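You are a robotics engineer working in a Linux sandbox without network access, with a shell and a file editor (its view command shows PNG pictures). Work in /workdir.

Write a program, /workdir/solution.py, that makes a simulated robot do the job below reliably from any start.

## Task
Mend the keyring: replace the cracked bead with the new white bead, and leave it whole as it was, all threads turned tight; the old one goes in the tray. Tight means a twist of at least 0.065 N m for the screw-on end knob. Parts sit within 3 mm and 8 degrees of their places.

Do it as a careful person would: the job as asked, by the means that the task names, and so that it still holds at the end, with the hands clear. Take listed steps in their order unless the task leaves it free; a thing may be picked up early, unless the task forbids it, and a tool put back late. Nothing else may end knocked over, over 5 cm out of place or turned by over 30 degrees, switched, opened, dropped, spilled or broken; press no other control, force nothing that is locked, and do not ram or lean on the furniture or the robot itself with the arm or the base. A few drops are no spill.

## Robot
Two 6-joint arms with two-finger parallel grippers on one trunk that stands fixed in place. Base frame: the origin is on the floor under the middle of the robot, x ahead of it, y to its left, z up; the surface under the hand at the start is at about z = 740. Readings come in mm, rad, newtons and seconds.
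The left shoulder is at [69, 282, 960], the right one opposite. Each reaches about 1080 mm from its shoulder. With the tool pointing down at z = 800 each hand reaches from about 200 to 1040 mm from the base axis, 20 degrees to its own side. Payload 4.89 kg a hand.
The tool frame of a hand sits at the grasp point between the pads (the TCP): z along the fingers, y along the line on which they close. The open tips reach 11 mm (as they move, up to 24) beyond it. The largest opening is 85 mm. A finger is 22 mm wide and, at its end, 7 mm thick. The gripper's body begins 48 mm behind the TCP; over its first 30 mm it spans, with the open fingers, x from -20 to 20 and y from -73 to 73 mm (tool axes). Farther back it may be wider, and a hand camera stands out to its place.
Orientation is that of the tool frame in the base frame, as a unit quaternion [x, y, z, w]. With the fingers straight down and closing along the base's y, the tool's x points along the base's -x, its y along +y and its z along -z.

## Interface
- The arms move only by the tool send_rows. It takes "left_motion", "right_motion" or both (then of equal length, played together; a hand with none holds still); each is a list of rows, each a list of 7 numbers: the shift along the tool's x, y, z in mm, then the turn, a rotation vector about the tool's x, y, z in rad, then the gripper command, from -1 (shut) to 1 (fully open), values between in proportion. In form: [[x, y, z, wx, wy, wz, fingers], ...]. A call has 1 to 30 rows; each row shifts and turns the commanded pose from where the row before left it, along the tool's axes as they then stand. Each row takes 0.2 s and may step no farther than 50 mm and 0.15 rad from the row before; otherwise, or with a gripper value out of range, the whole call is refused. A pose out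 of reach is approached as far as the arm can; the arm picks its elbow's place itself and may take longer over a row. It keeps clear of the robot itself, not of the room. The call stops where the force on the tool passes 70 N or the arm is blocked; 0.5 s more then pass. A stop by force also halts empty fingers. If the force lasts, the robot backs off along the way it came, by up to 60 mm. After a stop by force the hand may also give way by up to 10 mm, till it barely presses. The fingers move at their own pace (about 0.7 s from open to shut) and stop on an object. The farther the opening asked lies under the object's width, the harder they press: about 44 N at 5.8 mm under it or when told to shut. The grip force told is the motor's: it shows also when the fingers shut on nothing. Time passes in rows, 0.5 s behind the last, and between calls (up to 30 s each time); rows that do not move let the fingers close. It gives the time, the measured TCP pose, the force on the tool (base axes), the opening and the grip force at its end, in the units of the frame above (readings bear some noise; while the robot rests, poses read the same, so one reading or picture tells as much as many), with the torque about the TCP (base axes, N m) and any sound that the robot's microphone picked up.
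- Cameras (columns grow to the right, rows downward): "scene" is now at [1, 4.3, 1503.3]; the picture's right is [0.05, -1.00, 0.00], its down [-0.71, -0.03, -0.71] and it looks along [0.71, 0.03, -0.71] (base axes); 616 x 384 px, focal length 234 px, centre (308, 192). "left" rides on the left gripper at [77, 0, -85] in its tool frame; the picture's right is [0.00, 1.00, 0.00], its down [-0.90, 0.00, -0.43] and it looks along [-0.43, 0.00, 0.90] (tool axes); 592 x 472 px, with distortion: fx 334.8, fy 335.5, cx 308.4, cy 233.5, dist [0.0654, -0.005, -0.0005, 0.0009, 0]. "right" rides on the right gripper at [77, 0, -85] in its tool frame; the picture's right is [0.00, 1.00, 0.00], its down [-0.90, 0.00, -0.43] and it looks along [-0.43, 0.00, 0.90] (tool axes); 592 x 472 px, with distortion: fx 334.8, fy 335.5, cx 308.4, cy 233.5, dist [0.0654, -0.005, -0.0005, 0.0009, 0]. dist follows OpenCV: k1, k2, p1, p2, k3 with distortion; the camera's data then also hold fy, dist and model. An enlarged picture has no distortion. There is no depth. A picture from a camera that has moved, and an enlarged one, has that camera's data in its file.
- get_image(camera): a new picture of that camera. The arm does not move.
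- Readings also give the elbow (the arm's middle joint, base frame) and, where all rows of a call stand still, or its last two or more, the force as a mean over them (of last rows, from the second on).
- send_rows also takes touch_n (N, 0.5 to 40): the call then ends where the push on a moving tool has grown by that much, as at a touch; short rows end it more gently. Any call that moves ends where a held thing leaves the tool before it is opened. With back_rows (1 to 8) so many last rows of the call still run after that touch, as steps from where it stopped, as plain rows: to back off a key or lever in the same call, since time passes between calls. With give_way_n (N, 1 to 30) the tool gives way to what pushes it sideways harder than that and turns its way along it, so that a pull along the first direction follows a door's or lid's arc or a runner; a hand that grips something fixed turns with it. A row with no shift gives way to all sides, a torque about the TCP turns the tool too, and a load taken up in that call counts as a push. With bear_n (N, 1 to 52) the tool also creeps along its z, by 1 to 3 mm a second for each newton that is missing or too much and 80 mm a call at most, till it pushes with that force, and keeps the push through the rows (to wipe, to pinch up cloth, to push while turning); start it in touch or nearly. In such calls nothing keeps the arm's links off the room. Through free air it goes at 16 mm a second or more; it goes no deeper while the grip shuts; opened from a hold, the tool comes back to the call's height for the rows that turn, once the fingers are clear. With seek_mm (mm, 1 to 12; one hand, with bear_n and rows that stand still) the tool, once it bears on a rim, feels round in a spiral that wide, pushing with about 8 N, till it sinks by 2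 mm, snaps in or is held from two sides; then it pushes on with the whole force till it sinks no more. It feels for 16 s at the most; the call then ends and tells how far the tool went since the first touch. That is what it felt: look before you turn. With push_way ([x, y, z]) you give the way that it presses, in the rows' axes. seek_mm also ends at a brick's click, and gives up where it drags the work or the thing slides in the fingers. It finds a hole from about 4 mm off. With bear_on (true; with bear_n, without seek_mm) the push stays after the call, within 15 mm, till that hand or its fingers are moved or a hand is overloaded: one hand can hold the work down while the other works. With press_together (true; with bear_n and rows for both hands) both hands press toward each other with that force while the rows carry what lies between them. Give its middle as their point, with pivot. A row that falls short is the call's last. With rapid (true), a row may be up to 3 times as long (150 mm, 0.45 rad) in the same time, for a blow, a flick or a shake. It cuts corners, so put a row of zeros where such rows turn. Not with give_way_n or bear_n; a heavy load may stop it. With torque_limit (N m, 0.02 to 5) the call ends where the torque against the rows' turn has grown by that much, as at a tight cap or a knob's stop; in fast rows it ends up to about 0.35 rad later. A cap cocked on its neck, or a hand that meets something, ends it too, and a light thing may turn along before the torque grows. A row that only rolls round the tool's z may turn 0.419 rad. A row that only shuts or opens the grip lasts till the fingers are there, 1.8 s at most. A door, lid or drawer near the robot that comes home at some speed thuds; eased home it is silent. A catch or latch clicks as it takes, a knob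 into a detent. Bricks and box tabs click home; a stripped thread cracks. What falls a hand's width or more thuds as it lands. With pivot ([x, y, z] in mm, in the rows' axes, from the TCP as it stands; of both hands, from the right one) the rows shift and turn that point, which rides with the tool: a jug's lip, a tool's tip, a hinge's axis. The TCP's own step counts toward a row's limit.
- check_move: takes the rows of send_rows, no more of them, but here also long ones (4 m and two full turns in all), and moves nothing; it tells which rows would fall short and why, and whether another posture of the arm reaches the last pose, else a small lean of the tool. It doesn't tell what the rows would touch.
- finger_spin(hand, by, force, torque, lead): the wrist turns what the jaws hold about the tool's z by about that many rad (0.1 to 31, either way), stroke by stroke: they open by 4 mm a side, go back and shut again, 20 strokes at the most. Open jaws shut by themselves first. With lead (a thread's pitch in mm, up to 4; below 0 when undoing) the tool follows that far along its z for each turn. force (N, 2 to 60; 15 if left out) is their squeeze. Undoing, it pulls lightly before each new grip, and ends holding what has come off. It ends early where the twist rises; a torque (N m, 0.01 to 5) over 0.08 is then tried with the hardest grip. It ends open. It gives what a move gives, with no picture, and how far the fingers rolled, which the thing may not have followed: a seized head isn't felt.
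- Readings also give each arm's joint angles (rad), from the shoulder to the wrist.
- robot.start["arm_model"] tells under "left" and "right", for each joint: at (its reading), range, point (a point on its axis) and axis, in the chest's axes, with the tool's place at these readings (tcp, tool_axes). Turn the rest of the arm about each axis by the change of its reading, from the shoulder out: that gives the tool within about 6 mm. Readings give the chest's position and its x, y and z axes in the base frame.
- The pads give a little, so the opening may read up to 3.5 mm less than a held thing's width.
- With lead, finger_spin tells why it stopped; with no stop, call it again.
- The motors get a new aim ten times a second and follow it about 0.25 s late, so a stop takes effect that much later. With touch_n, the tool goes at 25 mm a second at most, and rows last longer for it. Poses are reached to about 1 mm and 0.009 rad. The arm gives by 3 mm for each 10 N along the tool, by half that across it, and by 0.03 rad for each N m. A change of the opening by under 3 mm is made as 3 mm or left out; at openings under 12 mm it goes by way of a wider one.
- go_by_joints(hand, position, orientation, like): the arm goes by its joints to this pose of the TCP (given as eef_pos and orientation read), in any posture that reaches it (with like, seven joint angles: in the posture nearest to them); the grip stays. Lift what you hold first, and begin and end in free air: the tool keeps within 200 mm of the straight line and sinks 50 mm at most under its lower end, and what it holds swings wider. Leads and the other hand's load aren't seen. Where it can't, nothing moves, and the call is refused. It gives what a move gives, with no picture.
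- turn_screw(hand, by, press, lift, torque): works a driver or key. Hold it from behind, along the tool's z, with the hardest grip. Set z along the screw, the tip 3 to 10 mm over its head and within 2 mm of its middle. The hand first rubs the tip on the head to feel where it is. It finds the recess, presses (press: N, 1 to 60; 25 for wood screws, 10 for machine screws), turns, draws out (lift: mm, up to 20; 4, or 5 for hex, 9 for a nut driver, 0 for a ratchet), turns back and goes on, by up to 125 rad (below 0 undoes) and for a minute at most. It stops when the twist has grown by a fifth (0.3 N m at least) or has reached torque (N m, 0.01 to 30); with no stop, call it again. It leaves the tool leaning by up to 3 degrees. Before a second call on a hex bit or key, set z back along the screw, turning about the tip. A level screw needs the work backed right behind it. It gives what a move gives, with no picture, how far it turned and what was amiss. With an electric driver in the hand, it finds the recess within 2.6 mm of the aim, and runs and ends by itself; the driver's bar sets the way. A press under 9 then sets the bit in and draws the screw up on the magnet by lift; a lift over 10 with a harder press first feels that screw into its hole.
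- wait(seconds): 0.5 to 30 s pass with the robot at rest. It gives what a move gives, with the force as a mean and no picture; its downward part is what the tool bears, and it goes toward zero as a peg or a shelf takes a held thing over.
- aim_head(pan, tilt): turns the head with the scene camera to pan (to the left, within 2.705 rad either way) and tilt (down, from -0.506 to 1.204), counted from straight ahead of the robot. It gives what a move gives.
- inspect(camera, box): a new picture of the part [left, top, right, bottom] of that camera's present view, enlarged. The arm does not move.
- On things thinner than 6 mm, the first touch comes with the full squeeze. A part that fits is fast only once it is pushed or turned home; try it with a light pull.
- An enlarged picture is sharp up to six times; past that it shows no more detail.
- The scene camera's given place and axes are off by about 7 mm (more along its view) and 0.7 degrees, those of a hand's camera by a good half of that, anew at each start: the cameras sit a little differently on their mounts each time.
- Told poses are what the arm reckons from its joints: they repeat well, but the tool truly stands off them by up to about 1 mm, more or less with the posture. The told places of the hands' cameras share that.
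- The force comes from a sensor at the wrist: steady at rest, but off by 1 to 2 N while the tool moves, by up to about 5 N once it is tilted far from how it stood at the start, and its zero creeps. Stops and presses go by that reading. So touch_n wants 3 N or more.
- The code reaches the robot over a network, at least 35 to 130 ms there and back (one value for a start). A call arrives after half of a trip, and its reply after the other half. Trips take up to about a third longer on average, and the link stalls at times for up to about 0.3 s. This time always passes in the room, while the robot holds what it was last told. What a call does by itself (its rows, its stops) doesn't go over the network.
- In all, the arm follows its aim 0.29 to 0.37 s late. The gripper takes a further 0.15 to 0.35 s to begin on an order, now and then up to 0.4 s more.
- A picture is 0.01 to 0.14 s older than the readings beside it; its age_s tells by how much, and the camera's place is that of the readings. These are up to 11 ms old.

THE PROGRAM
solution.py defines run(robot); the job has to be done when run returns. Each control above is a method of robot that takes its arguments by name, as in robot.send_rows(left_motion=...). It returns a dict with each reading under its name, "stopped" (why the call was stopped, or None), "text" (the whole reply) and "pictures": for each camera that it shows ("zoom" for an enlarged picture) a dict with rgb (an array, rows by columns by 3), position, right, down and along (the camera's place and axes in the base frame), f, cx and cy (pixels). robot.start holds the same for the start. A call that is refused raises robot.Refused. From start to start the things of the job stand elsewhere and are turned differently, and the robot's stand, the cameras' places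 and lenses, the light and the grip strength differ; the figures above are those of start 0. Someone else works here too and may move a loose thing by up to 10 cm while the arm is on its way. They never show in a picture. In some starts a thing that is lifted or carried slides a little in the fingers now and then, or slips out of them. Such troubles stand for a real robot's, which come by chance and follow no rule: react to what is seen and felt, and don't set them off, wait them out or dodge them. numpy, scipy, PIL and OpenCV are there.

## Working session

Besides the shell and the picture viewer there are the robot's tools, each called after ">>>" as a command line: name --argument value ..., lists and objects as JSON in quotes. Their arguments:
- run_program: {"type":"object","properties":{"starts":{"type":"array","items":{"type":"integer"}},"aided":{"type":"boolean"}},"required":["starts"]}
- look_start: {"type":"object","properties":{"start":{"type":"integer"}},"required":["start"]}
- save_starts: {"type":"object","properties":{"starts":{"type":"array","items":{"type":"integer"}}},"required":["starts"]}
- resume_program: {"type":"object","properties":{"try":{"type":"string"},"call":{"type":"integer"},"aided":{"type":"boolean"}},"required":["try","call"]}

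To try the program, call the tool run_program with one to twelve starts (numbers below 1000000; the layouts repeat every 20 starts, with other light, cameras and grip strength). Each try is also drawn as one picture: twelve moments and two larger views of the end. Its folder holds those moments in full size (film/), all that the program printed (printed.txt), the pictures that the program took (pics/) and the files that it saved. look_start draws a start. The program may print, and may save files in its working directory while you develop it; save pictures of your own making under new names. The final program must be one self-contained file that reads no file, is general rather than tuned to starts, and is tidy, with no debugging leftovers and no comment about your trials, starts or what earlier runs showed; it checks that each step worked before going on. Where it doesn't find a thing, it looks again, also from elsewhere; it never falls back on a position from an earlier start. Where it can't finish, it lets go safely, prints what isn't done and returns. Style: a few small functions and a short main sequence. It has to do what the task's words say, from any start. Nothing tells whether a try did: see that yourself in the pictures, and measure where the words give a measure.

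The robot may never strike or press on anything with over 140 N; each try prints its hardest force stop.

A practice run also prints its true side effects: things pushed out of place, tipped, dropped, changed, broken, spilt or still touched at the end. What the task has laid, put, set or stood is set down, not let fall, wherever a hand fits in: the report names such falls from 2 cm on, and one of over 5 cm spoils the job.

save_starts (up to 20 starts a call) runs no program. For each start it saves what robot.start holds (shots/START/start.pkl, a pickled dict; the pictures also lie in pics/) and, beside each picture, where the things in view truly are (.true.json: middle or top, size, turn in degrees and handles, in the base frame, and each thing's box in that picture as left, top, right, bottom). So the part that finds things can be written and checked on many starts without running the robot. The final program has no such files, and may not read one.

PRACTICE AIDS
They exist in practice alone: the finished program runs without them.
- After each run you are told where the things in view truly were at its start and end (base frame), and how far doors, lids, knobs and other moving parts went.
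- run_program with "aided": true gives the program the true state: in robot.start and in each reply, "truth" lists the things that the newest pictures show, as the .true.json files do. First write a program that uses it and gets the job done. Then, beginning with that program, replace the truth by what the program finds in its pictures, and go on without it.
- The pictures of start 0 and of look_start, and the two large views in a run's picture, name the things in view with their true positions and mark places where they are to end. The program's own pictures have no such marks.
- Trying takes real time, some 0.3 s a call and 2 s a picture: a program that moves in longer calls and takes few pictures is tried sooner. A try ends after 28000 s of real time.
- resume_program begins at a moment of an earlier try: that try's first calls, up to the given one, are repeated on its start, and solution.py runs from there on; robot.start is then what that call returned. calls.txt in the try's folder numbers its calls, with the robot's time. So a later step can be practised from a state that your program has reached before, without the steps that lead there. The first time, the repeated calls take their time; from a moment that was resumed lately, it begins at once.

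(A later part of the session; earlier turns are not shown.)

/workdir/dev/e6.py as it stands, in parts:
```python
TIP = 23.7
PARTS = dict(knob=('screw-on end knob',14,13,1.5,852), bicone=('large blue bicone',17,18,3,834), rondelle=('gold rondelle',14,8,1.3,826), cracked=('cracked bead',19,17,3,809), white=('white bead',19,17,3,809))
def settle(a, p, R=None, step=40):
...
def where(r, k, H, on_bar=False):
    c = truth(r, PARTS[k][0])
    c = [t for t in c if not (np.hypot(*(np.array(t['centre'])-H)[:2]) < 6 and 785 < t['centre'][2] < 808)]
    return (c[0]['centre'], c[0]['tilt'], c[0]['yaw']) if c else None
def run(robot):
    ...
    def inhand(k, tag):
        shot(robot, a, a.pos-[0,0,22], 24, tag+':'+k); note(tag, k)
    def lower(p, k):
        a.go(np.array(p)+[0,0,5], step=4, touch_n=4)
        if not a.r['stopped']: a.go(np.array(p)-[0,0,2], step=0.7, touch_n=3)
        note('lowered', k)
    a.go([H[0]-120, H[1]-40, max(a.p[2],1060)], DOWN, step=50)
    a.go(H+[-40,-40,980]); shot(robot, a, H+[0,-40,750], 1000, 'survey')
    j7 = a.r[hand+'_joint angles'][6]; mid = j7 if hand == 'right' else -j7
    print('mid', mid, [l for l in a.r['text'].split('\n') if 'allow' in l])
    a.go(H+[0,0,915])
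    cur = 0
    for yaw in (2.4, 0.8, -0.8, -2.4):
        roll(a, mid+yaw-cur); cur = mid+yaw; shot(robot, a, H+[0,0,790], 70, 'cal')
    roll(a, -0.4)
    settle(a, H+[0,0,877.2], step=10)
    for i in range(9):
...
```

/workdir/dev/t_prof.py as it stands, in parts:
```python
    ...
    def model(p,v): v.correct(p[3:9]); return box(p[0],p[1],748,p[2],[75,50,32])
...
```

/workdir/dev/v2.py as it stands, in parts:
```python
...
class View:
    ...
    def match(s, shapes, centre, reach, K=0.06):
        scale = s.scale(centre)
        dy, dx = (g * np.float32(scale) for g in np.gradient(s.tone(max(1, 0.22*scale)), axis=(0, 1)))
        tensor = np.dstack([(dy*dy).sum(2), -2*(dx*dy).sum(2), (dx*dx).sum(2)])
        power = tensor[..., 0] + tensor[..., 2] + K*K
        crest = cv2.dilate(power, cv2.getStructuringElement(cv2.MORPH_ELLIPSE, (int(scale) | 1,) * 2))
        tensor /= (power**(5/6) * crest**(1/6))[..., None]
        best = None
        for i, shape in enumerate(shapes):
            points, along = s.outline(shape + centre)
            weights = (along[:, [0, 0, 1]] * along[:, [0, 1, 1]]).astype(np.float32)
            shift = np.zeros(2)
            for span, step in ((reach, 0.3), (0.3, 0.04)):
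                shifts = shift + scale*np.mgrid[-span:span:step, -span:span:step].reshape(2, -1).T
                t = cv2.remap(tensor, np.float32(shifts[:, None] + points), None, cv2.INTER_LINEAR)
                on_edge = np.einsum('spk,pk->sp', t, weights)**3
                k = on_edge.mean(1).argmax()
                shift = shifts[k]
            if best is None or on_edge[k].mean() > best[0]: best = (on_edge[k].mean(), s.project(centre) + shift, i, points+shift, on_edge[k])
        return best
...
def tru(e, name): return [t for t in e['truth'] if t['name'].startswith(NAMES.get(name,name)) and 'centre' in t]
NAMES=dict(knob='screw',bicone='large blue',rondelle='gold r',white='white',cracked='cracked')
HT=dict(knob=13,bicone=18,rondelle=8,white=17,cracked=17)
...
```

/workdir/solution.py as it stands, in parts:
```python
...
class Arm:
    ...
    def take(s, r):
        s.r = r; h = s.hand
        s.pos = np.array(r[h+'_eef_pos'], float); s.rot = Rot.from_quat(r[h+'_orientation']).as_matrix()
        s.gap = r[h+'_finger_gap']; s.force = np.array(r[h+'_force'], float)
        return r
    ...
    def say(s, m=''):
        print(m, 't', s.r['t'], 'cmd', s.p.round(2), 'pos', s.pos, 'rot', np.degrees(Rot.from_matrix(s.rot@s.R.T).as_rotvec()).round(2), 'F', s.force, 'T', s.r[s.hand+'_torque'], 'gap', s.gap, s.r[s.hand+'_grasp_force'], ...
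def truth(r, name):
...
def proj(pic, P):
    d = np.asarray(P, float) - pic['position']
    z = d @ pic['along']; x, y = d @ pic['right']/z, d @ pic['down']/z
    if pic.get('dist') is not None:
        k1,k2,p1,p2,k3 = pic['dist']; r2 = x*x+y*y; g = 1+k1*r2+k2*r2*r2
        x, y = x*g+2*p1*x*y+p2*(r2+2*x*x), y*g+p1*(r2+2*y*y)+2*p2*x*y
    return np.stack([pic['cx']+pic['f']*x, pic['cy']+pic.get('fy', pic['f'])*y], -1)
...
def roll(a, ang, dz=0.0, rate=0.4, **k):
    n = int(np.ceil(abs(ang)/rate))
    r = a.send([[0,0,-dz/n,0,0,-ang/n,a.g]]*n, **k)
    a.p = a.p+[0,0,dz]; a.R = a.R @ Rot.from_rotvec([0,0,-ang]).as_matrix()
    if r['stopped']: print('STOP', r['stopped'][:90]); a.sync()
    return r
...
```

```bash
cd /workdir && cat > dev/core.py <<'EOF'
"""Mend the keyring with one hand: unscrew the knob, stand the upper parts on the board, put the
cracked bead in the tray, thread the white bead and the parts back on, and screw the knob tight.

Lengths are in mm and angles in rad; places are in the base frame unless stated otherwise.
"""
from collections import namedtuple

import cv2
import numpy as np
from scipy.optimize import least_squares
from scipy.spatial.transform import Rotation

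UP = np.array([0.0, 0.0, 1.0])
TABLE_Z = 740  # only for the first look; heights are then measured by sight and touch
FINGER_ENDS = 23.7  # how far the nearly shut fingers reach beyond the TCP
OPEN_GAP = 30
STROKE = 5.6  # one roll of the wrist from end to end
STROKE_LEAD = 0.45  # how far the knob travels on its thread in one stroke
TIGHT_NM = 0.1  # the twist that the knob must withstand, with a margin over the 0.065 asked for
KNOB_OVER_HOLDER, HOLDER_HEIGHT = 78.5, 32
TRAY_WIDTH, TRAY_HEIGHT, TRAY_FLOOR = 75, 20, 4

# Fingers, links, body and camera of the hand: middle and half size of each box, in the tool frame.
HAND_BOXES = np.array([[(0, 0, 0), (11, 24, 24)], [(0, 0, -20), (14, 36, 18)], [(0, 0, -40), (20, 52, 24)],
                       [(0, 0, -80), (20, 68, 39)], [(0, 0, -160), (42, 42, 89)], [(73, 0, -95), (32, 23, 32)]])

# Colours as tests on a pixel's blueness, greenness and lightness relative to the board (see tone).
COLOURS = {
    "gold": lambda blue, green, light: (blue < -0.45) & (green > 0.1),
    "blue": lambda blue, green, light: blue > 0.65,
    "white": lambda blue, green, light: (blue > 0.03) & (blue + light / 2 > 0.1) & (abs(green) < 0.1),
    "slate": lambda blue, green, light: (blue > 0.2) & (light < -0.1),
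    "red": lambda blue, green, light: (blue < -0.6) & (green < -0.25),
}


def lathe(rings, sides=32, turn=0.0):
    """Corner points of an upright round solid, given as rings of (radius, height)."""
    t = turn + np.arange(sides) * 2 * np.pi / sides
    return np.vstack([np.c_[r * np.cos(t), r * np.sin(t), np.full(sides, z)] for r, z in rings])


BEAD_SHAPES = [lathe([(8.3, -8.5), (9.55, -5.5), (9.55, 5.5), (8.3, 8.5)])]
RONDELLE_SHAPES = [lathe([(6.5, -4), (6.85, -2.5), (6.85, 2.5), (6.5, 4)])]
KNOB_SHAPES = [lathe([(6.8, -6.5), (7, -6), (7, 1.5), (5.9, 4.8), (3, 6.5)])]
BICONE_SHAPES = [np.r_[lathe([(4, -9), (9.05, -2.8), (9.05, 2.8), (4, 9)], 8, turn),
                       lathe([(6.8, -6.1), (6.8, 6.1)], 8, turn + np.pi / 8)] for turn in np.arange(8) * np.pi / 32]
TIP_SHAPES = [lathe([(1.25, -4), (1.25, -1.25), (1.05, -0.6), (0.6, -0.15)])]

# seat: height of the part's middle on the bar, from the bar's tip. bite: of its middle over the finger ends.
Part = namedtuple("Part", "name colour shapes width height seat bite")
KNOB = Part("end knob", "gold", KNOB_SHAPES, 14, 13, 0.5, 5.0)
BICONE = Part("bicone", "blue", BICONE_SHAPES, 17, 18, -15.0, 6.0)
RONDELLE = Part("rondelle", "gold", RONDELLE_SHAPES, 14, 8, -28.0, 3.0)
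CRACKED = Part("cracked bead", "white", BEAD_SHAPES, 19, 17, -40.5, 6.0)
WHITE = CRACKED._replace(name="white bead")


class Setback(Exception):
    """A step did not work as expected."""


def require(condition, complaint):
    if not condition:
        raise Setback(complaint)


def at_height(place, z):
    return np.array([place[0], place[1], z])


def apart(a, b):
    """Level distance between places."""
    return np.linalg.norm((a - b)[..., :2], axis=-1)


def heading(start, end):
    return np.arctan2(end[1] - start[1], end[0] - start[0])


def hand_down(yaw=0.0, lean=0.0):
    """Tool axes with the fingers down, turned by yaw and pointing away from the camera by lean."""
    return Rotation.from_euler("yz", [-lean, yaw]).as_matrix() @ np.diag([-1.0, 1.0, -1.0])


def clearance(tcp, axes, obstacles):
    """Least distance between the hand in this pose and the obstacle points."""
    local = (obstacles - tcp) @ axes
    return min((abs(local - middle) - half).max(1).min() for middle, half in HAND_BOXES)


def tone(rgb, blur=1.0):
    """Blueness, greenness and lightness on a log scale, so that light and colour cast only add to them."""
    r, g, b = cv2.split(np.log(cv2.GaussianBlur(np.float32(rgb), (0, 0), blur) + 8))
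    return np.dstack([b - r, g - (r + b) / 2, (r + g + b) / 3])


class View:
    """An undistorted picture; mount is the error of the camera's told place and axes."""

    def __init__(self, picture, mount=np.zeros(6)):
        self.picture, self.rgb, self.f = picture, picture["rgb"], picture["f"]
        self.centre = np.array([picture["cx"], picture["cy"]])
        told = np.array([picture["right"], picture["down"], picture["along"]])
        self.origin = picture["position"] + mount[:3] @ told
        self.axes = Rotation.from_rotvec(mount[3:]).as_matrix() @ told

    def project(self, points):
        local = (points - self.origin) @ self.axes.T
        return self.centre + self.f * local[..., :2] / local[..., 2:]

    def on_plane(self, pixels, z):
        rays = (pixels - self.centre) / self.f @ self.axes[:2] + self.axes[2]
        return self.origin + rays * (z - self.origin[2]) / rays[..., 2:]

    def scale(self, place):
        """Pixels per mm at a place."""
        return float(self.f / ((place - self.origin) @ self.axes[2]))

    def mask(self, colour, board_tone):
        return np.uint8(COLOURS[colour](*cv2.split(tone(self.rgb) - board_tone)))

    def tone_round(self, place, radius):
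        """The usual tone on a level circle round a place."""
        ring = self.project(place + lathe([(radius, 0)], 200))
        ring = ring[((ring > 0) & (ring < self.rgb.shape[1::-1])).all(1)].astype(int)
        return np.median(tone(self.rgb)[ring[:, 1], ring[:, 0]], axis=0)

    def patches(self, colour, board_tone, z, least, most):
        """Corners of each level rectangle of a colour whose sides are between least and most."""
        mask = cv2.morphologyEx(self.mask(colour, board_tone), cv2.MORPH_OPEN, np.ones((3, 3)))
        contours = cv2.findContours(mask, cv2.RETR_EXTERNAL, cv2.CHAIN_APPROX_SIMPLE)[0]
        boxes = [cv2.minAreaRect(np.float32(self.on_plane(c[:, 0], z)[:, :2])) for c in contours]
        return [np.c_[cv2.boxPoints(b), np.full(4, z)] for b in boxes if least < min(b[1]) and max(b[1]) < most]

    def past_fingers(self):
        """The pixels of a hand camera's whole view that the fingers leave free."""
        rows, columns = np.indices(self.rgb.shape[:2])
        return rows - self.centre[1] < self.f * np.where(abs(columns - self.centre[0]) < 0.33 * self.f, 0.04, 0.22)

    def blobs(self, colour, board_tone, z):
        """Places of the small blobs of a colour that stand out from the board."""
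        ground = tone(cv2.medianBlur(self.rgb, 71))
        blue, green, light = cv2.split(ground - board_tone)
        on_board = (blue < 0.15) & (abs(green) < 0.15) & (light > -0.9) & self.past_fingers()
        mask = np.float32(self.mask(colour, ground))
        size = 3 * self.scale(self.on_plane(self.centre, z))
        score = (cv2.GaussianBlur(mask, (0, 0), size) - cv2.GaussianBlur(mask, (0, 0), 4 * size)) * on_board
        places = []
        while len(places) < 8 and score.max() > 0.35:
            pixel = cv2.minMaxLoc(score)[3]
            places.append(self.on_plane(np.array(pixel), z))
            cv2.circle(score, pixel, int(4 * size), 0, -1)
        return places

    def clutter(self):
        """The pixels that show anything but a plain surface."""
        detail = np.linalg.norm(tone(self.rgb, 1.2) - tone(self.rgb, 3), axis=2)
        return detail > max(0.03, 5 * np.median(detail[self.past_fingers()]))

    def outline(self, solid, count=64):
        """Evenly spaced pixels on a convex solid's outline, and the outline's direction at each."""
        hull = cv2.convexHull(np.float32(self.project(solid)))[:, 0]
        sides = np.roll(hull, -1, 0) - hull
        lengths = np.hypot(*sides.T)
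        ends = np.cumsum(lengths)
        steps = (np.arange(count) + 0.5) / count * ends[-1]
        k = np.searchsorted(ends, steps)
        along = sides[k] / lengths[k, None]
        return hull[k] + along * (steps - ends[k] + lengths[k])[:, None], along

    def edges(self, scale):
        """Structure tensor of the picture, scaled so that faint and strong edges both peak near 1."""
        dy, dx = np.gradient(tone(self.rgb, max(1.0, 0.22 * scale)) * scale, axis=(0, 1))
        tensor = np.dstack([(dy * dy).sum(2), -2 * (dx * dy).sum(2), (dx * dx).sum(2)])
        power = tensor[..., 0] + tensor[..., 2] + 0.06 ** 2
        crest = cv2.dilate(power, cv2.getStructuringElement(cv2.MORPH_ELLIPSE, (int(scale) | 1,) * 2))
        return tensor / (power ** (5 / 6) * crest ** (1 / 6))[..., None]

    def match(self, shapes, place, reach):
        """Slide a shape's outline over the edges near a place; give the best fit (0 to 1) and its pixel."""
        scale, best = self.scale(place), (0.0, self.project(place))
        edges = self.edges(scale)
        for shape in shapes:
            pixels, along = self.outline(shape + place)
            if shapes is TIP_SHAPES:  # the bar runs on downward, so only its upper end has an outline
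                foot = self.project(place + UP * shape[:, 2].min())
                upper = (pixels - foot) @ (self.project(place) - foot) > 0
                pixels, along = pixels[upper], along[upper]
            weights, shift = along[:, [0, 0, 1]] * along[:, [0, 1, 1]], np.zeros(2)
            for span, step in ((reach, 0.3), (0.3, 0.04)):
                shifts = shift + scale * np.mgrid[-span:span:step, -span:span:step].reshape(2, -1).T
                samples = cv2.remap(edges, np.float32(shifts[:, None] + pixels), None, cv2.INTER_LINEAR)
                fits = (np.einsum("spk,pk->sp", samples, weights) ** 3).mean(1)
                shift = shifts[fits.argmax()]
            if fits.max() > best[0]:
                best = fits.max(), self.project(place) + shift
        return best


class Arm:
    """One arm with its gripper and camera. pos and axes are as measured, aim and aim_axes as commanded."""

    def __init__(self, robot, side):
        self.robot, self.side, self.mount = robot, side, np.zeros(6)
        model, self.camera = robot.start["arm_model"][side], View(robot.start["pictures"][side])
        self.base = robot.start["chest position"] + np.dot(model["point"][0], robot.start["chest axes"])
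        self.wrist_sense = np.sign(np.dot(model["axis"][-1], model["tool_axes"][2]))
        self.read(robot.start)
        self.home, self.home_axes = self.aim, self.aim_axes = self.pos, self.axes
        self.opening = OPEN_GAP

    def read(self, reply):
        self.pos = np.array(reply[self.side + "_eef_pos"], float)
        self.axes = Rotation.from_quat(reply[self.side + "_orientation"]).as_matrix()
        self.gap = reply[self.side + "_finger_gap"]
        self.wrist = self.wrist_sense * reply[self.side + "_joint angles"][-1]

    def motion(self, steps):
        return {self.side + "_motion": [[*map(float, step), self.opening / 42.5 - 1] for step in steps]}

    def send(self, steps, **limit):
        """Play the steps; tell whether the limit on force or torque ended them."""
        for first in range(0, len(steps), 30):
            reply = self.robot.send_rows(**self.motion(steps[first:first + 30]), **limit)
            self.read(reply)
            if reply["stopped"]:
                self.aim, self.aim_axes = self.pos, self.axes
                require(limit and "asked" in reply["stopped"], reply["stopped"])
                return True
        return False

    def steps_to(self, pos, axes, stride, swing=0.14):
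        shift, turn = pos - self.aim, Rotation.from_matrix(self.aim_axes.T @ axes).as_rotvec()
        n = int(max(np.linalg.norm(shift) / stride, np.linalg.norm(turn) / swing)) + 1
        return [np.r_[shift @ self.aim_axes @ Rotation.from_rotvec(turn * i / n).as_matrix(), turn] / n
                for i in range(n)]

    def go(self, pos, axes=None, stride=40, **limit):
        axes = self.aim_axes if axes is None else axes
        steps = self.steps_to(pos, axes, stride)
        self.aim, self.aim_axes = pos, axes
        return self.send(steps, **limit)

    def reaches(self, pos, axes):
        """Whether the arm reaches a pose with a little to spare."""
        spare = at_height(pos - self.base, 0) * 10 / apart(pos, self.base)
        return "short" not in self.robot.check_move(**self.motion(self.steps_to(pos + spare, axes, 4000, 4)))["text"]

    def descend(self, pos):
        """Go down through what should be free air."""
        require(not self.go(pos, stride=5, touch_n=5), "the hand met something on its way down")

    def feel_down(self, z):
        """Creep down to a height; tell whether a touch came first."""
        return self.go(at_height(self.aim, z), stride=0.7, touch_n=3)

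    def roll_to(self, wrist, rate=0.4, **limit):
        """Roll the wrist to an angle from the middle of its range, clockwise as seen from above."""
        angle = wrist - self.wrist
        n = int(abs(angle) / rate) + 1
        self.aim_axes = self.aim_axes @ Rotation.from_rotvec(UP * angle).as_matrix()
        return self.send([[0, 0, 0, 0, 0, angle / n]] * n + [np.zeros(6)], **limit)

    def grip(self, opening):
        self.opening = opening
        self.send(np.zeros((3, 6)))

    def holds_something(self):
        return self.opening < 20 and self.gap > self.opening + 1.5

    def look(self, place=None, radius=22):
        """The hand camera's whole view, or an enlarged one of a place."""
        height, width = self.camera.rgb.shape[:2]
        box = np.array([0, 0, width, height])
        if place is not None:
            as_at_start = self.home + self.home_axes @ ((place - self.pos) @ self.axes)
            pixel, half = self.camera.project(as_at_start), max(40, radius * self.camera.scale(as_at_start))
            pixel = np.clip(pixel, half, box[2:] - half)
            box = np.r_[pixel - half, pixel + half]
        reply = self.robot.inspect(camera=self.side, box=[int(edge) for edge in box])
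        return View(reply["pictures"]["zoom"], self.mount)

    def sight(self, shapes, place, reach, least=0.5):
        """Where a shape is seen near a place and at its height, or None."""
        view = self.look(place)
        fit, pixel = view.match(shapes, place, reach)
        return view.on_plane(pixel, place[2]) if fit > least else None


class Bench:
    """What is known of the things on the board, and the ways to look for them."""

    def __init__(self, robot):
        self.robot = robot
        self.arms = [Arm(robot, "right"), Arm(robot, "left")]
        self.arm = self.arms[0]
        self.places = {}  # where each loose part was last seen
        self.tip = self.holder = self.tray = self.board_z = self.board_tone = self.open_board = None

    def travel(self, place, axes=hand_down(), over_tip=48):
        """Go over a place, above everything on the board."""
        z = self.tip[2] + over_tip
        if self.arm.aim[2] < z - 1:
            self.arm.go(at_height(self.arm.aim, min(z, self.tip[2] + 48)), stride=15)
        self.arm.go(at_height(place, z), axes)

    def stow(self, arm):
        arm.go(at_height(arm.aim, max(arm.aim[2], TABLE_Z + 320)))
        arm.go(arm.base + [440, 0, 170], hand_down())

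    def lookouts(self):
        """Bring the camera to three high places in turn, which together overlook the board."""
        back = at_height(self.arm.base - self.tip, 0) / apart(self.arm.base, self.tip)
        self.travel(self.tip + 130 * back, over_tip=185)
        for wrist in (-1.5, 0, 1.5):
            self.arm.roll_to(wrist)
            yield

    def spot_holder(self, view, near):
        """Take the holder, and from it the bar, from a view if it shows there."""
        patches = view.patches("slate", self.board_tone, self.board_z + HOLDER_HEIGHT, 42, 120)
        patches = [corners for corners in patches if apart(corners.mean(0), near) < 200]
        if patches:
            self.holder = min(patches, key=lambda corners: apart(corners.mean(0), near))
            self.tip = self.holder.mean(0) + UP * (KNOB_OVER_HOLDER - KNOB.seat)
        return bool(patches)

    def spot_from_head(self):
        """Find the red tray with the head camera, and the holder beside it."""
        self.board_z = TABLE_Z
        height, width = self.robot.start["pictures"]["scene"]["rgb"].shape[:2]
        whole = np.array([0, 0, width, height])
        for pan in (0, 0.6, -0.6):
            self.robot.aim_head(pan=pan, tilt=0.8)
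            view = View(self.robot.inspect(camera="scene", box=whole.tolist())["pictures"]["zoom"])
            for corners in view.patches("red", 0, TABLE_Z + TRAY_HEIGHT, 45, 110):
                tray = corners.mean(0)
                pixel, half = view.project(tray), 240 * view.scale(tray)
                box = np.clip(np.r_[pixel - half, pixel + half], 0, whole[[2, 3, 2, 3]]).astype(int)
                near = View(self.robot.inspect(camera="scene", box=box.tolist())["pictures"]["zoom"])
                self.board_tone = near.tone_round(at_height(tray, TABLE_Z), 60)
                if self.spot_holder(near, tray):
                    return
        raise Setback("the tray and the keyring's holder are not in sight")

    def find_holder(self):
        for _ in self.lookouts():
            view = self.arm.look()
            self.board_tone = view.tone_round(at_height(self.tip, self.board_z), 80)
            if self.spot_holder(view, self.tip):
                return
        raise Setback("the keyring's holder is not in sight")

    def sight_knob(self, sightings, reach):
        knob = self.tip + UP * KNOB.seat
        view = self.arm.look(knob, 30)
        fit, pixel = view.match(KNOB_SHAPES, knob, reach)
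        if fit > 0.55:
            sightings.append((view.picture, pixel))

    def calibrate(self, sightings, height_spread):
        """Solve for the knob's place and the camera's mounting error from all sightings of the knob."""
        guess = np.r_[self.tip + UP * KNOB.seat, np.zeros(6)]
        spread = np.array([50, 50, height_spread, 3, 3, 5, 0.008, 0.008, 0.008])

        def misses(x):
            views = [(View(picture, x[3:]), pixel) for picture, pixel in sightings]
            return np.ravel([(view.project(x[:3]) - pixel) / view.scale(x[:3]) for view, pixel in views])

        require(len(sightings) >= 2, "the end knob is not in sight")
        x = least_squares(lambda x: np.r_[misses(x) / 0.2, (x - guess) / spread], guess, x_scale=spread).x
        require(abs(misses(x)).max() < 1.5, "the sightings of the end knob disagree")
        self.tip, self.arm.mount = x[:3] - UP * KNOB.seat, x[3:]

    def find_keyring(self):
        """Choose the arm that reaches the keyring, and measure the keyring's place with that arm."""
        for arm in self.arms:
            self.stow(arm)
        self.spot_from_head()
        for self.arm in self.arms:
            self.find_holder()
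            sightings = []
            for _ in self.lookouts():
                self.sight_knob(sightings, 20)
            self.calibrate(sightings, 10)
            if self.arm.reaches(self.tip + UP * 55, hand_down()):
                return self.measure_keyring(sightings)
            self.stow(self.arm)
        raise Setback("the keyring is out of reach")

    def measure_keyring(self, sightings):
        """Sight the knob from all round, and touch its top."""
        arm = self.arm
        self.travel(self.tip, over_tip=55)
        for wrist in (2.4, 0.8, -0.8, -2.4):
            arm.roll_to(wrist)
            self.sight_knob(sightings, 10)
        self.calibrate(sightings, 10)
        arm.roll_to(0)
        arm.grip(0)
        touch_over_tip = KNOB.seat + KNOB.height / 2 + FINGER_ENDS
        arm.descend(self.tip + UP * (touch_over_tip + 12))
        require(arm.feel_down(arm.aim[2] - 24), "the end knob is not felt where it is seen")
        self.tip[2] = arm.pos[2] - touch_over_tip
        self.calibrate(sightings, 0.01)
        self.board_z = self.tip[2] + KNOB.seat - KNOB_OVER_HOLDER - HOLDER_HEIGHT
        self.holder += at_height(self.tip, self.board_z + HOLDER_HEIGHT) - self.holder.mean(0)
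        self.travel(self.tip)
        arm.grip(OPEN_GAP)

    def sight_tip(self, axes=hand_down()):
        """Hover over the bare bar and measure its tip anew, as the bar has play in its slot."""
        self.travel(self.tip - at_height(axes[:, 2] * FINGER_ENDS, 0), axes)
        tip = self.arm.sight(TIP_SHAPES, self.tip, 4, 0.55)
        if tip is None:
            self.find_holder()
            self.travel(self.tip, axes, over_tip=60)
            tip = self.arm.sight(TIP_SHAPES, self.tip, 8, 0.55)
        require(tip is not None, "the bar's tip is not in sight")
        self.tip = tip

    def sight_on_bar(self, part):
        """Where the part is if it sits uppermost at its seat on the bar, or None."""
        self.travel(self.tip)
        seat = self.tip + UP * part.seat
        place = self.arm.sight(part.shapes, seat, 5, 0.55)
        return place if place is not None and apart(place, seat) < 3.5 else None

    def identify(self, part, place):
        """The part's exact place if it is what stands on the board near this place, or None."""
        view = self.arm.look(place)
        fit, pixel = view.match(part.shapes, place, 8)
        rivals = [view.match(shapes, place, 8)[0] for shapes in (KNOB_SHAPES, RONDELLE_SHAPES, BEAD_SHAPES)]
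        return view.on_plane(pixel, place[2]) if fit >= max(0.5, *rivals) else None

    def spot_part(self, part):
        """Look for a part on the board from where the camera is; tell whether it was found."""
        view = self.arm.look()
        last = self.places.get(part.name, self.tip)
        blobs = view.blobs(part.colour, self.board_tone, self.board_z + part.height / 2)
        keyring = view.on_plane(view.project(np.linspace(self.holder.mean(0), self.tip, 20)), self.board_z)
        for blob in sorted(blobs, key=lambda blob: apart(blob, last)):
            if apart(keyring, blob).min() > 15 and (self.tray is None or apart(blob, self.tray) > TRAY_WIDTH / 2):
                place = self.identify(part, blob)
                if place is not None:
                    self.places[part.name] = place
                    return view
        return None

    def find_part(self, part):
        require(any(self.spot_part(part) for _ in self.lookouts()), f"the {part.name} is not in sight")

    def find_tray(self):
        for _ in self.lookouts():
            rim_z = self.board_z + TRAY_HEIGHT
            for corners in self.arm.look().patches("red", self.board_tone, rim_z, TRAY_WIDTH - 10, TRAY_WIDTH + 20):
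                self.tray = at_height(corners.mean(0), self.board_z + TRAY_FLOOR)
                return
        raise Setback("the tray is not in sight")

    def free_spot(self):
        """A plain spot on the board near the holder, with room for the open fingers."""
        self.travel(self.tip, self.arm.aim_axes)
        view = self.arm.look()
        grid = at_height(self.tip, self.board_z) + np.mgrid[-200:200, -200:200, 0:1].T[0]
        plain = np.uint8(~view.clutter() & view.past_fingers())
        plain = cv2.remap(plain, np.float32(view.project(grid)), None, cv2.INTER_NEAREST)
        room = cv2.distanceTransform(plain * (apart(grid, self.tip) < 190), cv2.DIST_L2, 5)
        _, labels, stats, _ = cv2.connectedComponentsWithStats(np.uint8(room > 10))
        require(len(stats) > 1, "there is no free spot on the board")
        board = labels == 1 + stats[1:, cv2.CC_STAT_AREA].argmax()
        self.open_board = grid[board].mean(0)
        spots = grid[board & (room >= min(27, room[board].max()))]
        return spots[apart(spots, self.open_board).argmin()]

    def choose_pose(self, place, grasp, poses, clutter=np.empty((0, 3))):
        """The first (yaw, lean) in reach that brings the grasp point to a place with the hand clear."""
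        rim = np.linspace(self.holder, np.roll(self.holder, 1, 0), 20).reshape(-1, 3)
        keyring = self.tip + lathe([(10, -depth) for depth in range(0, 80, 8)], 8)
        obstacles = np.r_[rim, keyring, clutter]
        gaps = {pose: clearance(place - hand_down(*pose) @ grasp, hand_down(*pose), obstacles) for pose in poses}
        for pose in sorted(poses, key=lambda pose: -min(gaps[pose], 5)):
            axes = hand_down(*pose)
            if self.arm.reaches(at_height(place - axes @ grasp, self.tip[2] + 48), axes):
                return pose
        raise Setback("the place is out of reach")


class Mender(Bench):
    """The steps of the job."""

    def __init__(self, robot):
        super().__init__(robot)
        self.grasp = None  # middle of the held part, in the tool frame
        self.lean = 0.0  # the hand's lean at which the held part is upright

    def close_on(self, part, place):
        self.arm.grip(part.width - 4.5)
        require(abs(self.arm.gap - part.width) < 2.5, f"the {part.name} is not between the fingers")
        self.grasp = (place - self.arm.pos) @ self.arm.axes * [1, 0, 1]

    def check_grasp(self, part):
        """See that the part is still held; give how far it seems to have shifted, in the tool frame."""
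        require(self.arm.holds_something(), f"the {part.name} slipped from the fingers")
        expected = self.arm.pos + self.arm.axes @ self.grasp
        place = self.arm.sight(part.shapes, expected, 7, 0.35)
        require(place is not None, f"the {part.name} has turned in the fingers")
        return (place - expected) @ self.arm.axes

    def lower(self, place):
        """Lower the held part till it rests; give how far its middle then is over the place."""
        tcp = place - self.arm.aim_axes @ self.grasp
        if not self.arm.go(at_height(tcp, min(tcp[2] + 6, self.arm.aim[2])), stride=5, touch_n=4):
            self.arm.feel_down(tcp[2] - 6)
        return self.arm.pos[2] - tcp[2]

    def stroke(self, start, end, rise, **how):
        """Take a new hold of the knob and turn it; give the angle at which a torque limit ended it, or None."""
        self.arm.grip(23)
        self.arm.roll_to(start)
        self.arm.grip(0)
        require(abs(self.arm.gap - KNOB.width) < 2.5, "the end knob is not between the fingers")
        self.arm.go(self.arm.aim + UP * rise)
        return abs(self.arm.wrist - start) if self.arm.roll_to(end, **how) else None

    def unscrew(self):
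        """Undo the knob till it lifts off while the bicone under it stays down."""
        arm = self.arm
        self.travel(self.tip)
        self.grasp, self.lean = UP * (FINGER_ENDS - KNOB.bite), 0.0
        arm.descend(self.tip + UP * (KNOB.seat + self.grasp[2]))
        for count in range(1, 15):
            self.stroke(STROKE / 2, -STROKE / 2, 0.4 if count <= 8 else 0)
            if count >= 8:
                arm.go(arm.aim + UP * 14, stride=4)
                if self.bicone_stayed():
                    return arm.roll_to(0)
                arm.go(arm.aim - UP * 14, stride=2, touch_n=5)
        raise Setback("the end knob does not come off")

    def bicone_stayed(self):
        seat = self.tip + UP * BICONE.seat
        view = self.arm.look(seat)
        column, row = view.project(seat + self.arm.axes[:, 0] * 4).astype(int)
        half = int(2 * view.scale(seat))
        return view.mask("blue", self.board_tone)[row - half:row + half, column - half:column + half].mean() > 0.4

    def take(self, part):
        """Take a part off the bar, or from the board if it has got there."""
        if part.name in self.places:
            return self.pick(part)
        if part is KNOB:
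            return self.unscrew()
        self.sight_tip()
        place = self.sight_on_bar(part)
        if place is None:
            return self.pick(part)
        tcp = place + UP * (FINGER_ENDS - part.bite)
        self.arm.descend(tcp + UP * 5)
        self.arm.feel_down(tcp[2])
        self.lean = 0.0
        self.close_on(part, place)
        self.arm.go(at_height(self.arm.aim, self.tip[2] + 48), stride=6)

    def pick(self, part):
        """Pick a part up from the board, looking again on the way in case it is moved."""
        arm, grasp = self.arm, UP * (FINGER_ENDS - part.bite)
        poses = [(yaw, lean) for lean in (0, 0.2, 0.4) for yaw in sorted(np.linspace(-1.5, 1.5, 11), key=abs)]
        view = None
        for search in (part.name not in self.places, True):
            if search:
                self.find_part(part)
            self.travel(self.places[part.name], hand_down(*self.choose_pose(self.places[part.name], grasp, poses)))
            view = self.spot_part(part)
            if view:
                break
        require(view, f"the {part.name} does not stay in sight")
        place = self.places[part.name]
        clutter = view.on_plane(np.argwhere(view.clutter() & view.past_fingers())[:, ::-1], self.board_z + 8)
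        yaw, self.lean = self.choose_pose(place, grasp, poses, clutter[apart(clutter, place) > 20])
        axes = hand_down(yaw, self.lean)
        self.travel(place - axes @ grasp, axes)
        arm.descend(place - axes @ grasp + UP * 30)
        seen = self.identify(part, place)
        require(seen is not None and apart(seen, place) < 2.5, f"the {part.name} has moved")
        self.places[part.name] = seen
        tcp = seen - axes @ grasp
        arm.descend(tcp + UP * 5)
        require(arm.feel_down(tcp[2] - 9), "the board is not felt under the fingers")
        arm.go(at_height(tcp, arm.pos[2] + 1 + part.height / 2 - part.bite), axes)
        self.close_on(part, seen)

    def set_aside(self, part):
        """Stand the held part on a free spot of the board."""
        place = self.free_spot() + UP * part.height / 2
        yaws = sorted(np.linspace(-1.5, 1.5, 11), key=abs)
        axes = hand_down(*self.choose_pose(place, self.grasp, [(yaw, self.lean) for yaw in yaws]))
        self.places[part.name] = place
        self.travel(place - axes @ self.grasp, axes)
        require(self.arm.holds_something(), f"the {part.name} slipped from the fingers")
        require(self.lower(place) < 4, f"something lies under the {part.name}")
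        self.arm.grip(OPEN_GAP)
        self.arm.go(self.arm.aim + UP * 30, axes, stride=10)
        require(self.identify(part, place) is not None, f"the {part.name} does not stand on the board")

    def remove(self, part):
        if not self.arm.holds_something():
            self.take(part)
        self.set_aside(part)

    def discard(self, part):
        """Take a part off and set it down in the tray."""
        if self.arm.holds_something():
            self.set_aside(part)
        self.find_tray()
        self.take(part)
        place = self.tray + UP * part.height / 2
        yaws = heading(self.open_board, self.tray) + np.array([0, 0.2, 0.4, -0.2, 0.6, -0.4, -0.6])
        axes = hand_down(*self.choose_pose(place, self.grasp, [(yaw, lean) for lean in np.arange(7) * 0.12 for yaw in yaws]))
        self.travel(place - axes @ self.grasp, axes)
        view = self.arm.look(self.tray, 80)
        red = view.on_plane(np.argwhere(view.mask("red", self.board_tone))[:, ::-1], place[2])
        require(len(red) > 500 and np.percentile(apart(red, self.tray), 90) < 0.8 * TRAY_WIDTH, "the tray has moved")
        require(self.arm.holds_something(), f"the {part.name} slipped from the fingers")
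        require(self.lower(place) < 10, f"the {part.name} does not reach the tray's floor")
        self.arm.grip(OPEN_GAP)
        self.arm.go(self.arm.aim + UP * 80, axes, stride=10)
        require(self.tray_holds_bead(), f"the {part.name} is not in the tray")

    def tray_holds_bead(self):
        """Whether the tray's red has a hole as large as a bead."""
        view = self.arm.look(self.tray, 55)
        contours, family = cv2.findContours(view.mask("red", self.board_tone), cv2.RETR_CCOMP, cv2.CHAIN_APPROX_SIMPLE)
        return any(family[0, i, 3] >= 0 and 150 < cv2.contourArea(contour) / view.scale(self.tray) ** 2 < 700
                   for i, contour in enumerate(contours))

    def thread(self, part):
        """Bring the held part's hole over the bar's tip and slide it down to its seat."""
        arm, axes = self.arm, hand_down(0, self.lean)
        self.sight_tip(axes)
        shift = self.check_grasp(part)
        require(np.linalg.norm(shift) < 3.5, f"the {part.name} has slid in the fingers")
        self.grasp += shift * [0.5, 1, 0]  # along x, one view cannot tell a shift from a change of height
        on_tip = self.tip + UP * part.height / 2 - axes @ self.grasp
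        for nudge in ((0, 0, 0), (1.5, 0, 0), (-1.5, 0, 0), (0, 1.5, 0), (0, -1.5, 0), (3, 0, 0), (-3, 0, 0)):
            arm.go(on_tip + nudge + UP * 8, axes, stride=4)
            rest_z = self.tip[2] + part.seat + (3 if part is KNOB else 0)
            arm.feel_down(on_tip[2] - 6)
            if arm.pos[2] < on_tip[2] - (2 if part is KNOB else 5):
                break
        else:
            raise Setback(f"the {part.name} does not go onto the bar")
        if part is not KNOB:
            require(self.lower(at_height(self.tip + nudge, rest_z)) < 4, f"the {part.name} sticks on the bar")
        arm.grip(OPEN_GAP)

    def refit(self, part):
        if self.arm.holds_something():
            self.set_aside(part)
        self.pick(part)
        self.thread(part)
        require(self.sight_on_bar(part) is not None, f"the {part.name} is not at its seat")

    def tighten(self):
        """Screw the knob down till a fresh hold meets the full twist almost at once."""
        arm = self.arm
        seat_z = self.tip[2] + KNOB.seat + FINGER_ENDS - KNOB.bite
        self.travel(self.tip)
        arm.descend(at_height(self.tip, seat_z + 3))
        stop = None
        for _ in range(20):
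            if stop is None:
                rise = -STROKE_LEAD if arm.aim[2] > seat_z - 0.5 else 0
                stop = self.stroke(-STROKE / 2, STROKE / 2, rise, torque_limit=0.07)
            else:
                stop = self.stroke(-1.1, 1.1, 0, rate=0.08, torque_limit=TIGHT_NM)
                if stop is not None and stop < 0.45:
                    break
        else:
            raise Setback("the end knob does not come tight")
        arm.grip(OPEN_GAP)
        arm.go(arm.aim + UP * 20, stride=5)
        require(self.sight_on_bar(KNOB) is not None, "the end knob is not at its seat")

    def withdraw(self):
        """Let go of what is held where it is borne, and take the hand clear."""
        if self.arm.holds_something():
            self.arm.go(at_height(self.arm.aim, self.board_z + FINGER_ENDS), stride=3, touch_n=4)
        self.arm.grip(OPEN_GAP)
        if self.tip is not None:
            next(self.lookouts())


def persist(step, *parts, tries=5):
    """Do a step, beginning it anew after each setback."""
    for left in reversed(range(tries)):
        try:
            return step(*parts)
        except Setback as setback:
            if not left:
                raise
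            print(f"Trying again: {setback}.")


def run(robot):
    mender = Mender(robot)
    try:
        persist(mender.find_keyring, tries=2)
        persist(mender.find_part, WHITE, tries=2)
        for part in (KNOB, BICONE, RONDELLE):
            persist(mender.remove, part)
        persist(mender.discard, CRACKED)
        for part in (WHITE, RONDELLE, BICONE, KNOB):
            persist(mender.refit, part)
        mender.tighten()
        print("The keyring is mended and the cracked bead is in the tray.")
    except (Setback, robot.Refused) as setback:
        print(f"The keyring is not mended: {setback}.")
    mender.withdraw()
EOF
cat > dev/debug.py <<'EOF'


# ---------------- dev logging ----------------
import contextlib, traceback, pickle, functools
np.set_printoptions(suppress=True, precision=2, linewidth=200)
_S = dict(depth=0, t=0, truth=None, log=[], stack=[], n=0)
def _f(x):
    if isinstance(x, Part): return x.name
    if isinstance(x, np.ndarray): return str(x.round(2)) if x.size <= 6 else '.'
    if isinstance(x, (float, np.floating)): return f'{x:.2f}'
    if isinstance(x, tuple): return '(' + ','.join(map(_f, x)) + ')'
    if isinstance(x, list):
        for k, v in globals().items():
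            if v is x: return k
        return f'[{len(x)}]'
    if isinstance(x, View): return 'view'
    return str(x)
def _wrap(cls, name, post=None):
    fn = getattr(cls, name)
    @functools.wraps(fn)
    def w(self, *a, **k):
        _S['depth'] += 1; _S['stack'].append(name + ''.join(':' + x.name for x in a if isinstance(x, Part))); out = '!'
        try:
            out = fn(self, *a, **k); return out
        finally:
            _S['depth'] -= 1; _S['stack'].pop()
            print(' ' * _S['depth'] + f"{name}({','.join(map(_f, a))}) -> {_f(out)}", f"t={_S['t']} #{_S['n']}", post(self, a) if post else '')
    setattr(cls, name, w)
_NAMES = {'end knob': 'screw', 'bicone': 'large', 'rondelle': 'gold', 'white bead': 'white', 'cracked bead': 'crack', 'bar': 'keyring bar'}
def _true(m, name):
    c = [t for t in _S['truth'] or [] if t['name'].startswith(_NAMES[name]) and 'centre' in t]
    if not c: return ''
    t = min(c, key=lambda t: np.linalg.norm(t['centre'] - m.arm.pos))
    return f"TRUE {t['centre']} yaw {t['yaw']} tilt {t['tilt']}"
def _state(m, a):
    names = [x.name for x in a if isinstance(x, Part)] or ['bar']
    return f"pos {m.arm.pos} res {m.arm.pos - m.arm.aim} gap {m.arm.gap} tip {_f(m.tip)} grasp {_f(getattr(m, 'grasp', None))} " + _true(m, names[0])
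for _c in (Bench, Mender):
    for _n, _v in list(vars(_c).items()):
        if callable(_v) and _n not in ('__init__', 'travel', 'stow', 'lookouts', 'calibrate', 'stroke'): _wrap(_c, _n, _state)
_wrap(Bench, 'calibrate', lambda m, a: f"tip {m.tip} mount {m.arm.mount[:3]} {np.degrees(m.arm.mount[3:])} miss " + str(np.ravel([(View(p, m.arm.mount).project(m.tip + UP * .5) - px) / View(p).scale(m.tip) for p, px in a[0]])))
_wrap(Mender, 'stroke', lambda m, a: _state(m, [KNOB]))
_wrap(View, 'match'); _wrap(View, 'blobs')
_wrap(Arm, 'feel_down', lambda s, a: f"pos {s.pos} F {_S['F']}")
class _Robot:
    def __init__(s, r): s._r = r; s.start = r.start; s.Refused = r.Refused
    def __getattr__(s, name):
        def call(**k):
            r = getattr(s._r, name)(**k); _S['n'] += 1
            _S['t'] = r.get('t', _S['t']); _S['truth'] = r.get('truth')
            if name == 'send_rows': _S['F'] = r[('left' if 'left_motion' in k else 'right') + '_force']
            if name == 'inspect':
                p = dict(r['pictures']['zoom']); p['rgb'] = None
                _S['log'].append(dict(tag='/'.join(_S['stack']), n=_S['n'], pic=p, truth=r.get('truth')))
            return r
        return call
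_run = run
def run(robot):
    with open('out.txt', 'w', buffering=1) as f, contextlib.redirect_stdout(f):
        try: _run(_Robot(robot))
        except Exception: traceback.print_exc(file=f)
    pickle.dump(_S['log'], open('log.pkl', 'wb'))
    print(''.join(l[:130].rstrip() + '\n' for l in open('out.txt') if l.startswith(('Tr', 'The')) or 'Error' in l)[-600:])
EOF
cat dev/core.py dev/debug.py > solution.py && python3 -c "import solution"
```

```text
(no output)
```

>>> run_program --starts '[0,1,3,6]' --aided true

```text
start 0: the program ran to its end; ended at 526 s after 315 calls; force stops 0; side effects: none; picture: runs/011_start0/film.png
truly, at the start (base frame, mm): keyring bar middle [752.0, 2.0, 805.0], turned 0.0 degrees; large blue bicone middle [752.0, 2.0, 792.0], turned 0.0 degrees; gold rondelle middle [752.0, 2.0, 805.0], turned 0.0 degrees; white bead middle [647.0, -73.0, 756.0], turned -19.0 degrees; gold rondelle middle [752.0, 2.0, 830.0], turned 0.0 degrees; large blue bicone middle [752.0, 2.0, 843.0], turned 0.0 degrees; screw-on end knob middle [752.0, 2.0, 858.0], turned 0.0 degrees; cracked bead middle [752.0, 2.0, 817.0], turned 0.0 degrees; tray top [902.0, -3.0, 752.0], turned 0.0 degrees; keyring leaflet middle [698.0, 271.0, 873.0], turned 1.0 degrees; green bead middle [602.0, -58.0, 756.0], turned 0.0 degrees; mending board middle [752.0, -38.0, 747.0], turned 0.0 degrees; slotted keyring holder middle [752.0, 2.0, 764.0], turned 0.0 degrees; yellow bead middle [577.0, -3.0, 756.0], turned 0.0 degrees; tray middle [902.0, -3.0, 758.0], turned 0.0 degrees
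truly, at the end (base frame, mm): keyring bar middle [752.0, 2.0, 805.0], turned -1.0 degrees; large blue bicone middle [752.0, 2.0, 792.0], turned -1.0 degrees; gold rondelle middle [752.0, 2.0, 805.0], turned -1.0 degrees; white bead middle [751.0, 2.0, 817.0], turned -26.0 degrees; gold rondelle middle [752.0, 2.0, 830.0], turned 1.0 degrees; large blue bicone middle [752.0, 2.0, 843.0], turned 29.0 degrees; screw-on end knob middle [752.0, 2.0, 858.0], turned 147.0 degrees; cracked bead middle [900.0, -5.0, 760.0], turned 18.0 degrees; tray top [902.0, -3.0, 752.0], turned 0.0 degrees; green bead middle [602.0, -58.0, 756.0], turned 0.0 degrees; yellow bead middle [577.0, -3.0, 756.0], turned 0.0 degrees; slotted keyring holder middle [752.0, 2.0, 764.0], turned 0.0 degrees; mending board middle [752.0, -38.0, 747.0], turned 0.0 degrees; tray middle [902.0, -3.0, 758.0], turned 0.0 degrees; keyring leaflet middle [698.0, 271.0, 873.0], turned 1.0 degrees
The keyring is mended and the cracked bead is in the tray.

start 1: the program ran to its end; ended at 580 s after 335 calls; force stops 0; side effects: none; picture: runs/011_start1/film.png
truly, at the start (base frame, mm): keyring bar middle [802.0, 52.0, 805.0], turned 0.0 degrees; large blue bicone middle [802.0, 52.0, 792.0], turned 0.0 degrees; gold rondelle middle [802.0, 52.0, 805.0], turned 0.0 degrees; white bead middle [710.0, 4.0, 756.0], turned 135.0 degrees; gold rondelle middle [802.0, 52.0, 830.0], turned 0.0 degrees; large blue bicone middle [802.0, 52.0, 843.0], turned 0.0 degrees; screw-on end knob middle [802.0, 52.0, 858.0], turned 0.0 degrees; cracked bead middle [802.0, 52.0, 817.0], turned 0.0 degrees; tray top [952.0, 47.0, 752.0], turned 0.0 degrees; keyring leaflet middle [827.0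, 298.0, 873.0], turned 4.0 degrees; yellow bead middle [627.0, 47.0, 756.0], turned 0.0 degrees; slotted keyring holder middle [802.0, 52.0, 764.0], turned 0.0 degrees; green bead middle [652.0, -8.0, 756.0], turned 0.0 degrees; mending board middle [802.0, 12.0, 747.0], turned 0.0 degrees
truly, at the end (base frame, mm): keyring bar middle [801.0, 52.0, 805.0], turned -1.0 degrees; large blue bicone middle [801.0, 52.0, 792.0], turned -1.0 degrees; gold rondelle middle [802.0, 53.0, 805.0], turned -1.0 degrees; white bead middle [801.0, 52.0, 817.0], turned 130.0 degrees; gold rondelle middle [801.0, 52.0, 830.0], turned -1.0 degrees; large blue bicone middle [801.0, 52.0, 843.0], turned 32.0 degrees; screw-on end knob middle [801.0, 52.0, 858.0], turned 143.0 degrees; cracked bead middle [958.0, 47.0, 760.0], turned 29.0 degrees; tray top [952.0, 47.0, 752.0], turned 0.0 degrees; green bead middle [652.0, -8.0, 756.0], turned 0.0 degrees; yellow bead middle [627.0, 47.0, 756.0], turned 0.0 degrees; slotted keyring holder middle [802.0, 52.0, 764.0], turned 0.0 degrees; mending board middle [802.0, 12.0, 747.0], turned 0.0 degrees; tray middle [952.0, 47.0, 758.0], turned 0.0 degrees; keyring leaflet middle [827.0, 298.0, 873.0], turned 4.0 degrees
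Trying again: the white bead has moved.
The keyring is mended and the cracked bead is in the tray.

start 3: the program ran to its end; ended at 519 s after 315 calls; force stops 0; side effects: none; picture: runs/011_start3/film.png
truly, at the start (base frame, mm): keyring bar middle [752.0, 2.0, 805.0], turned 0.0 degrees; large blue bicone middle [752.0, 2.0, 792.0], turned 0.0 degrees; gold rondelle middle [752.0, 2.0, 805.0], turned 0.0 degrees; white bead middle [627.0, -3.0, 756.0], turned 0.0 degrees; gold rondelle middle [752.0, 2.0, 830.0], turned 0.0 degrees; large blue bicone middle [752.0, 2.0, 843.0], turned 0.0 degrees; screw-on end knob middle [752.0, 2.0, 858.0], turned 0.0 degrees; cracked bead middle [752.0, 2.0, 817.0], turned 0.0 degrees; tray top [902.0, -3.0, 752.0], turned 0.0 degrees; keyring leaflet middle [694.0, 265.0, 873.0], turned 13.0 degrees; yellow bead middle [577.0, -3.0, 756.0], turned 0.0 degrees; slotted keyring holder middle [752.0, 2.0, 764.0], turned 0.0 degrees; green bead middle [602.0, -58.0, 756.0], turned 0.0 degrees; mending board middle [752.0, -38.0, 747.0], turned 0.0 degrees
truly, at the end (base frame, mm): keyring bar middle [752.0, 2.0, 805.0], turned -1.0 degrees; large blue bicone middle [752.0, 3.0, 792.0], turned -1.0 degrees; gold rondelle middle [752.0, 3.0, 805.0], turned -1.0 degrees; white bead middle [751.0, 2.0, 817.0], turned -3.0 degrees; gold rondelle middle [752.0, 3.0, 830.0], turned 0.0 degrees; large blue bicone middle [751.0, 3.0, 843.0], turned 154.0 degrees; screw-on end knob middle [752.0, 2.0, 858.0], turned 164.0 degrees; cracked bead middle [899.0, -4.0, 760.0], turned 18.0 degrees; tray top [902.0, -3.0, 752.0], turned 0.0 degrees; green bead middle [602.0, -58.0, 756.0], turned 0.0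 degrees; yellow bead middle [577.0, -3.0, 756.0], turned 0.0 degrees; slotted keyring holder middle [752.0, 2.0, 764.0], turned 0.0 degrees; mending board middle [752.0, -38.0, 747.0], turned 0.0 degrees; tray middle [902.0, -3.0, 758.0], turned 0.0 degrees; keyring leaflet middle [694.0, 265.0, 873.0], turned 13.0 degrees
The keyring is mended and the cracked bead is in the tray.

start 6: the program ran to its end; ended at 50 s after 37 calls; force stops 0; side effects: none; picture: runs/011_start6/film.png
truly, at the start (base frame, mm): keyring bar middle [852.0, 52.0, 805.0], turned 0.0 degrees; large blue bicone middle [852.0, 52.0, 792.0], turned 0.0 degrees; gold rondelle middle [852.0, 52.0, 805.0], turned 0.0 degrees; white bead middle [743.0, -26.0, 756.0], turned -47.0 degrees; gold rondelle middle [852.0, 52.0, 830.0], turned 0.0 degrees; large blue bicone middle [852.0, 52.0, 843.0], turned 0.0 degrees; screw-on end knob middle [852.0, 52.0, 858.0], turned 0.0 degrees; cracked bead middle [852.0, 52.0, 817.0], turned 0.0 degrees; tray top [1002.0, 47.0, 752.0], turned 0.0 degrees; yellow bead middle [677.0, 47.0, 756.0], turned 0.0 degrees; green bead middle [702.0, -8.0, 756.0], turned 0.0 degrees
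truly, at the end (base frame, mm): keyring bar middle [852.0, 52.0, 805.0], turned 0.0 degrees; large blue bicone middle [852.0, 52.0, 792.0], turned 0.0 degrees; gold rondelle middle [852.0, 52.0, 805.0], turned 0.0 degrees; white bead middle [743.0, -26.0, 756.0], turned -47.0 degrees; gold rondelle middle [852.0, 52.0, 830.0], turned 0.0 degrees; large blue bicone middle [852.0, 52.0, 843.0], turned 0.0 degrees; screw-on end knob middle [852.0, 52.0, 858.0], turned 0.0 degrees; cracked bead middle [852.0, 52.0, 817.0], turned 0.0 degrees; tray top [1002.0, 47.0, 752.0], turned 0.0 degrees; green bead middle [702.0, -8.0, 756.0], turned 0.0 degrees; yellow bead middle [677.0, 47.0, 756.0], turned 0.0 degrees; slotted keyring holder middle [852.0, 52.0, 764.0], turned 0.0 degrees; mending board middle [852.0, 12.0, 747.0], turned 0.0 degrees; tray middle [1002.0, 47.0, 758.0], turned 0.0 degrees; keyring leaflet middle [892.0, 288.0, 873.0], turned 5.0 degrees
Trying again: the end knob is not in sight.
The keyring is not mended: the end knob is not in sight.
```

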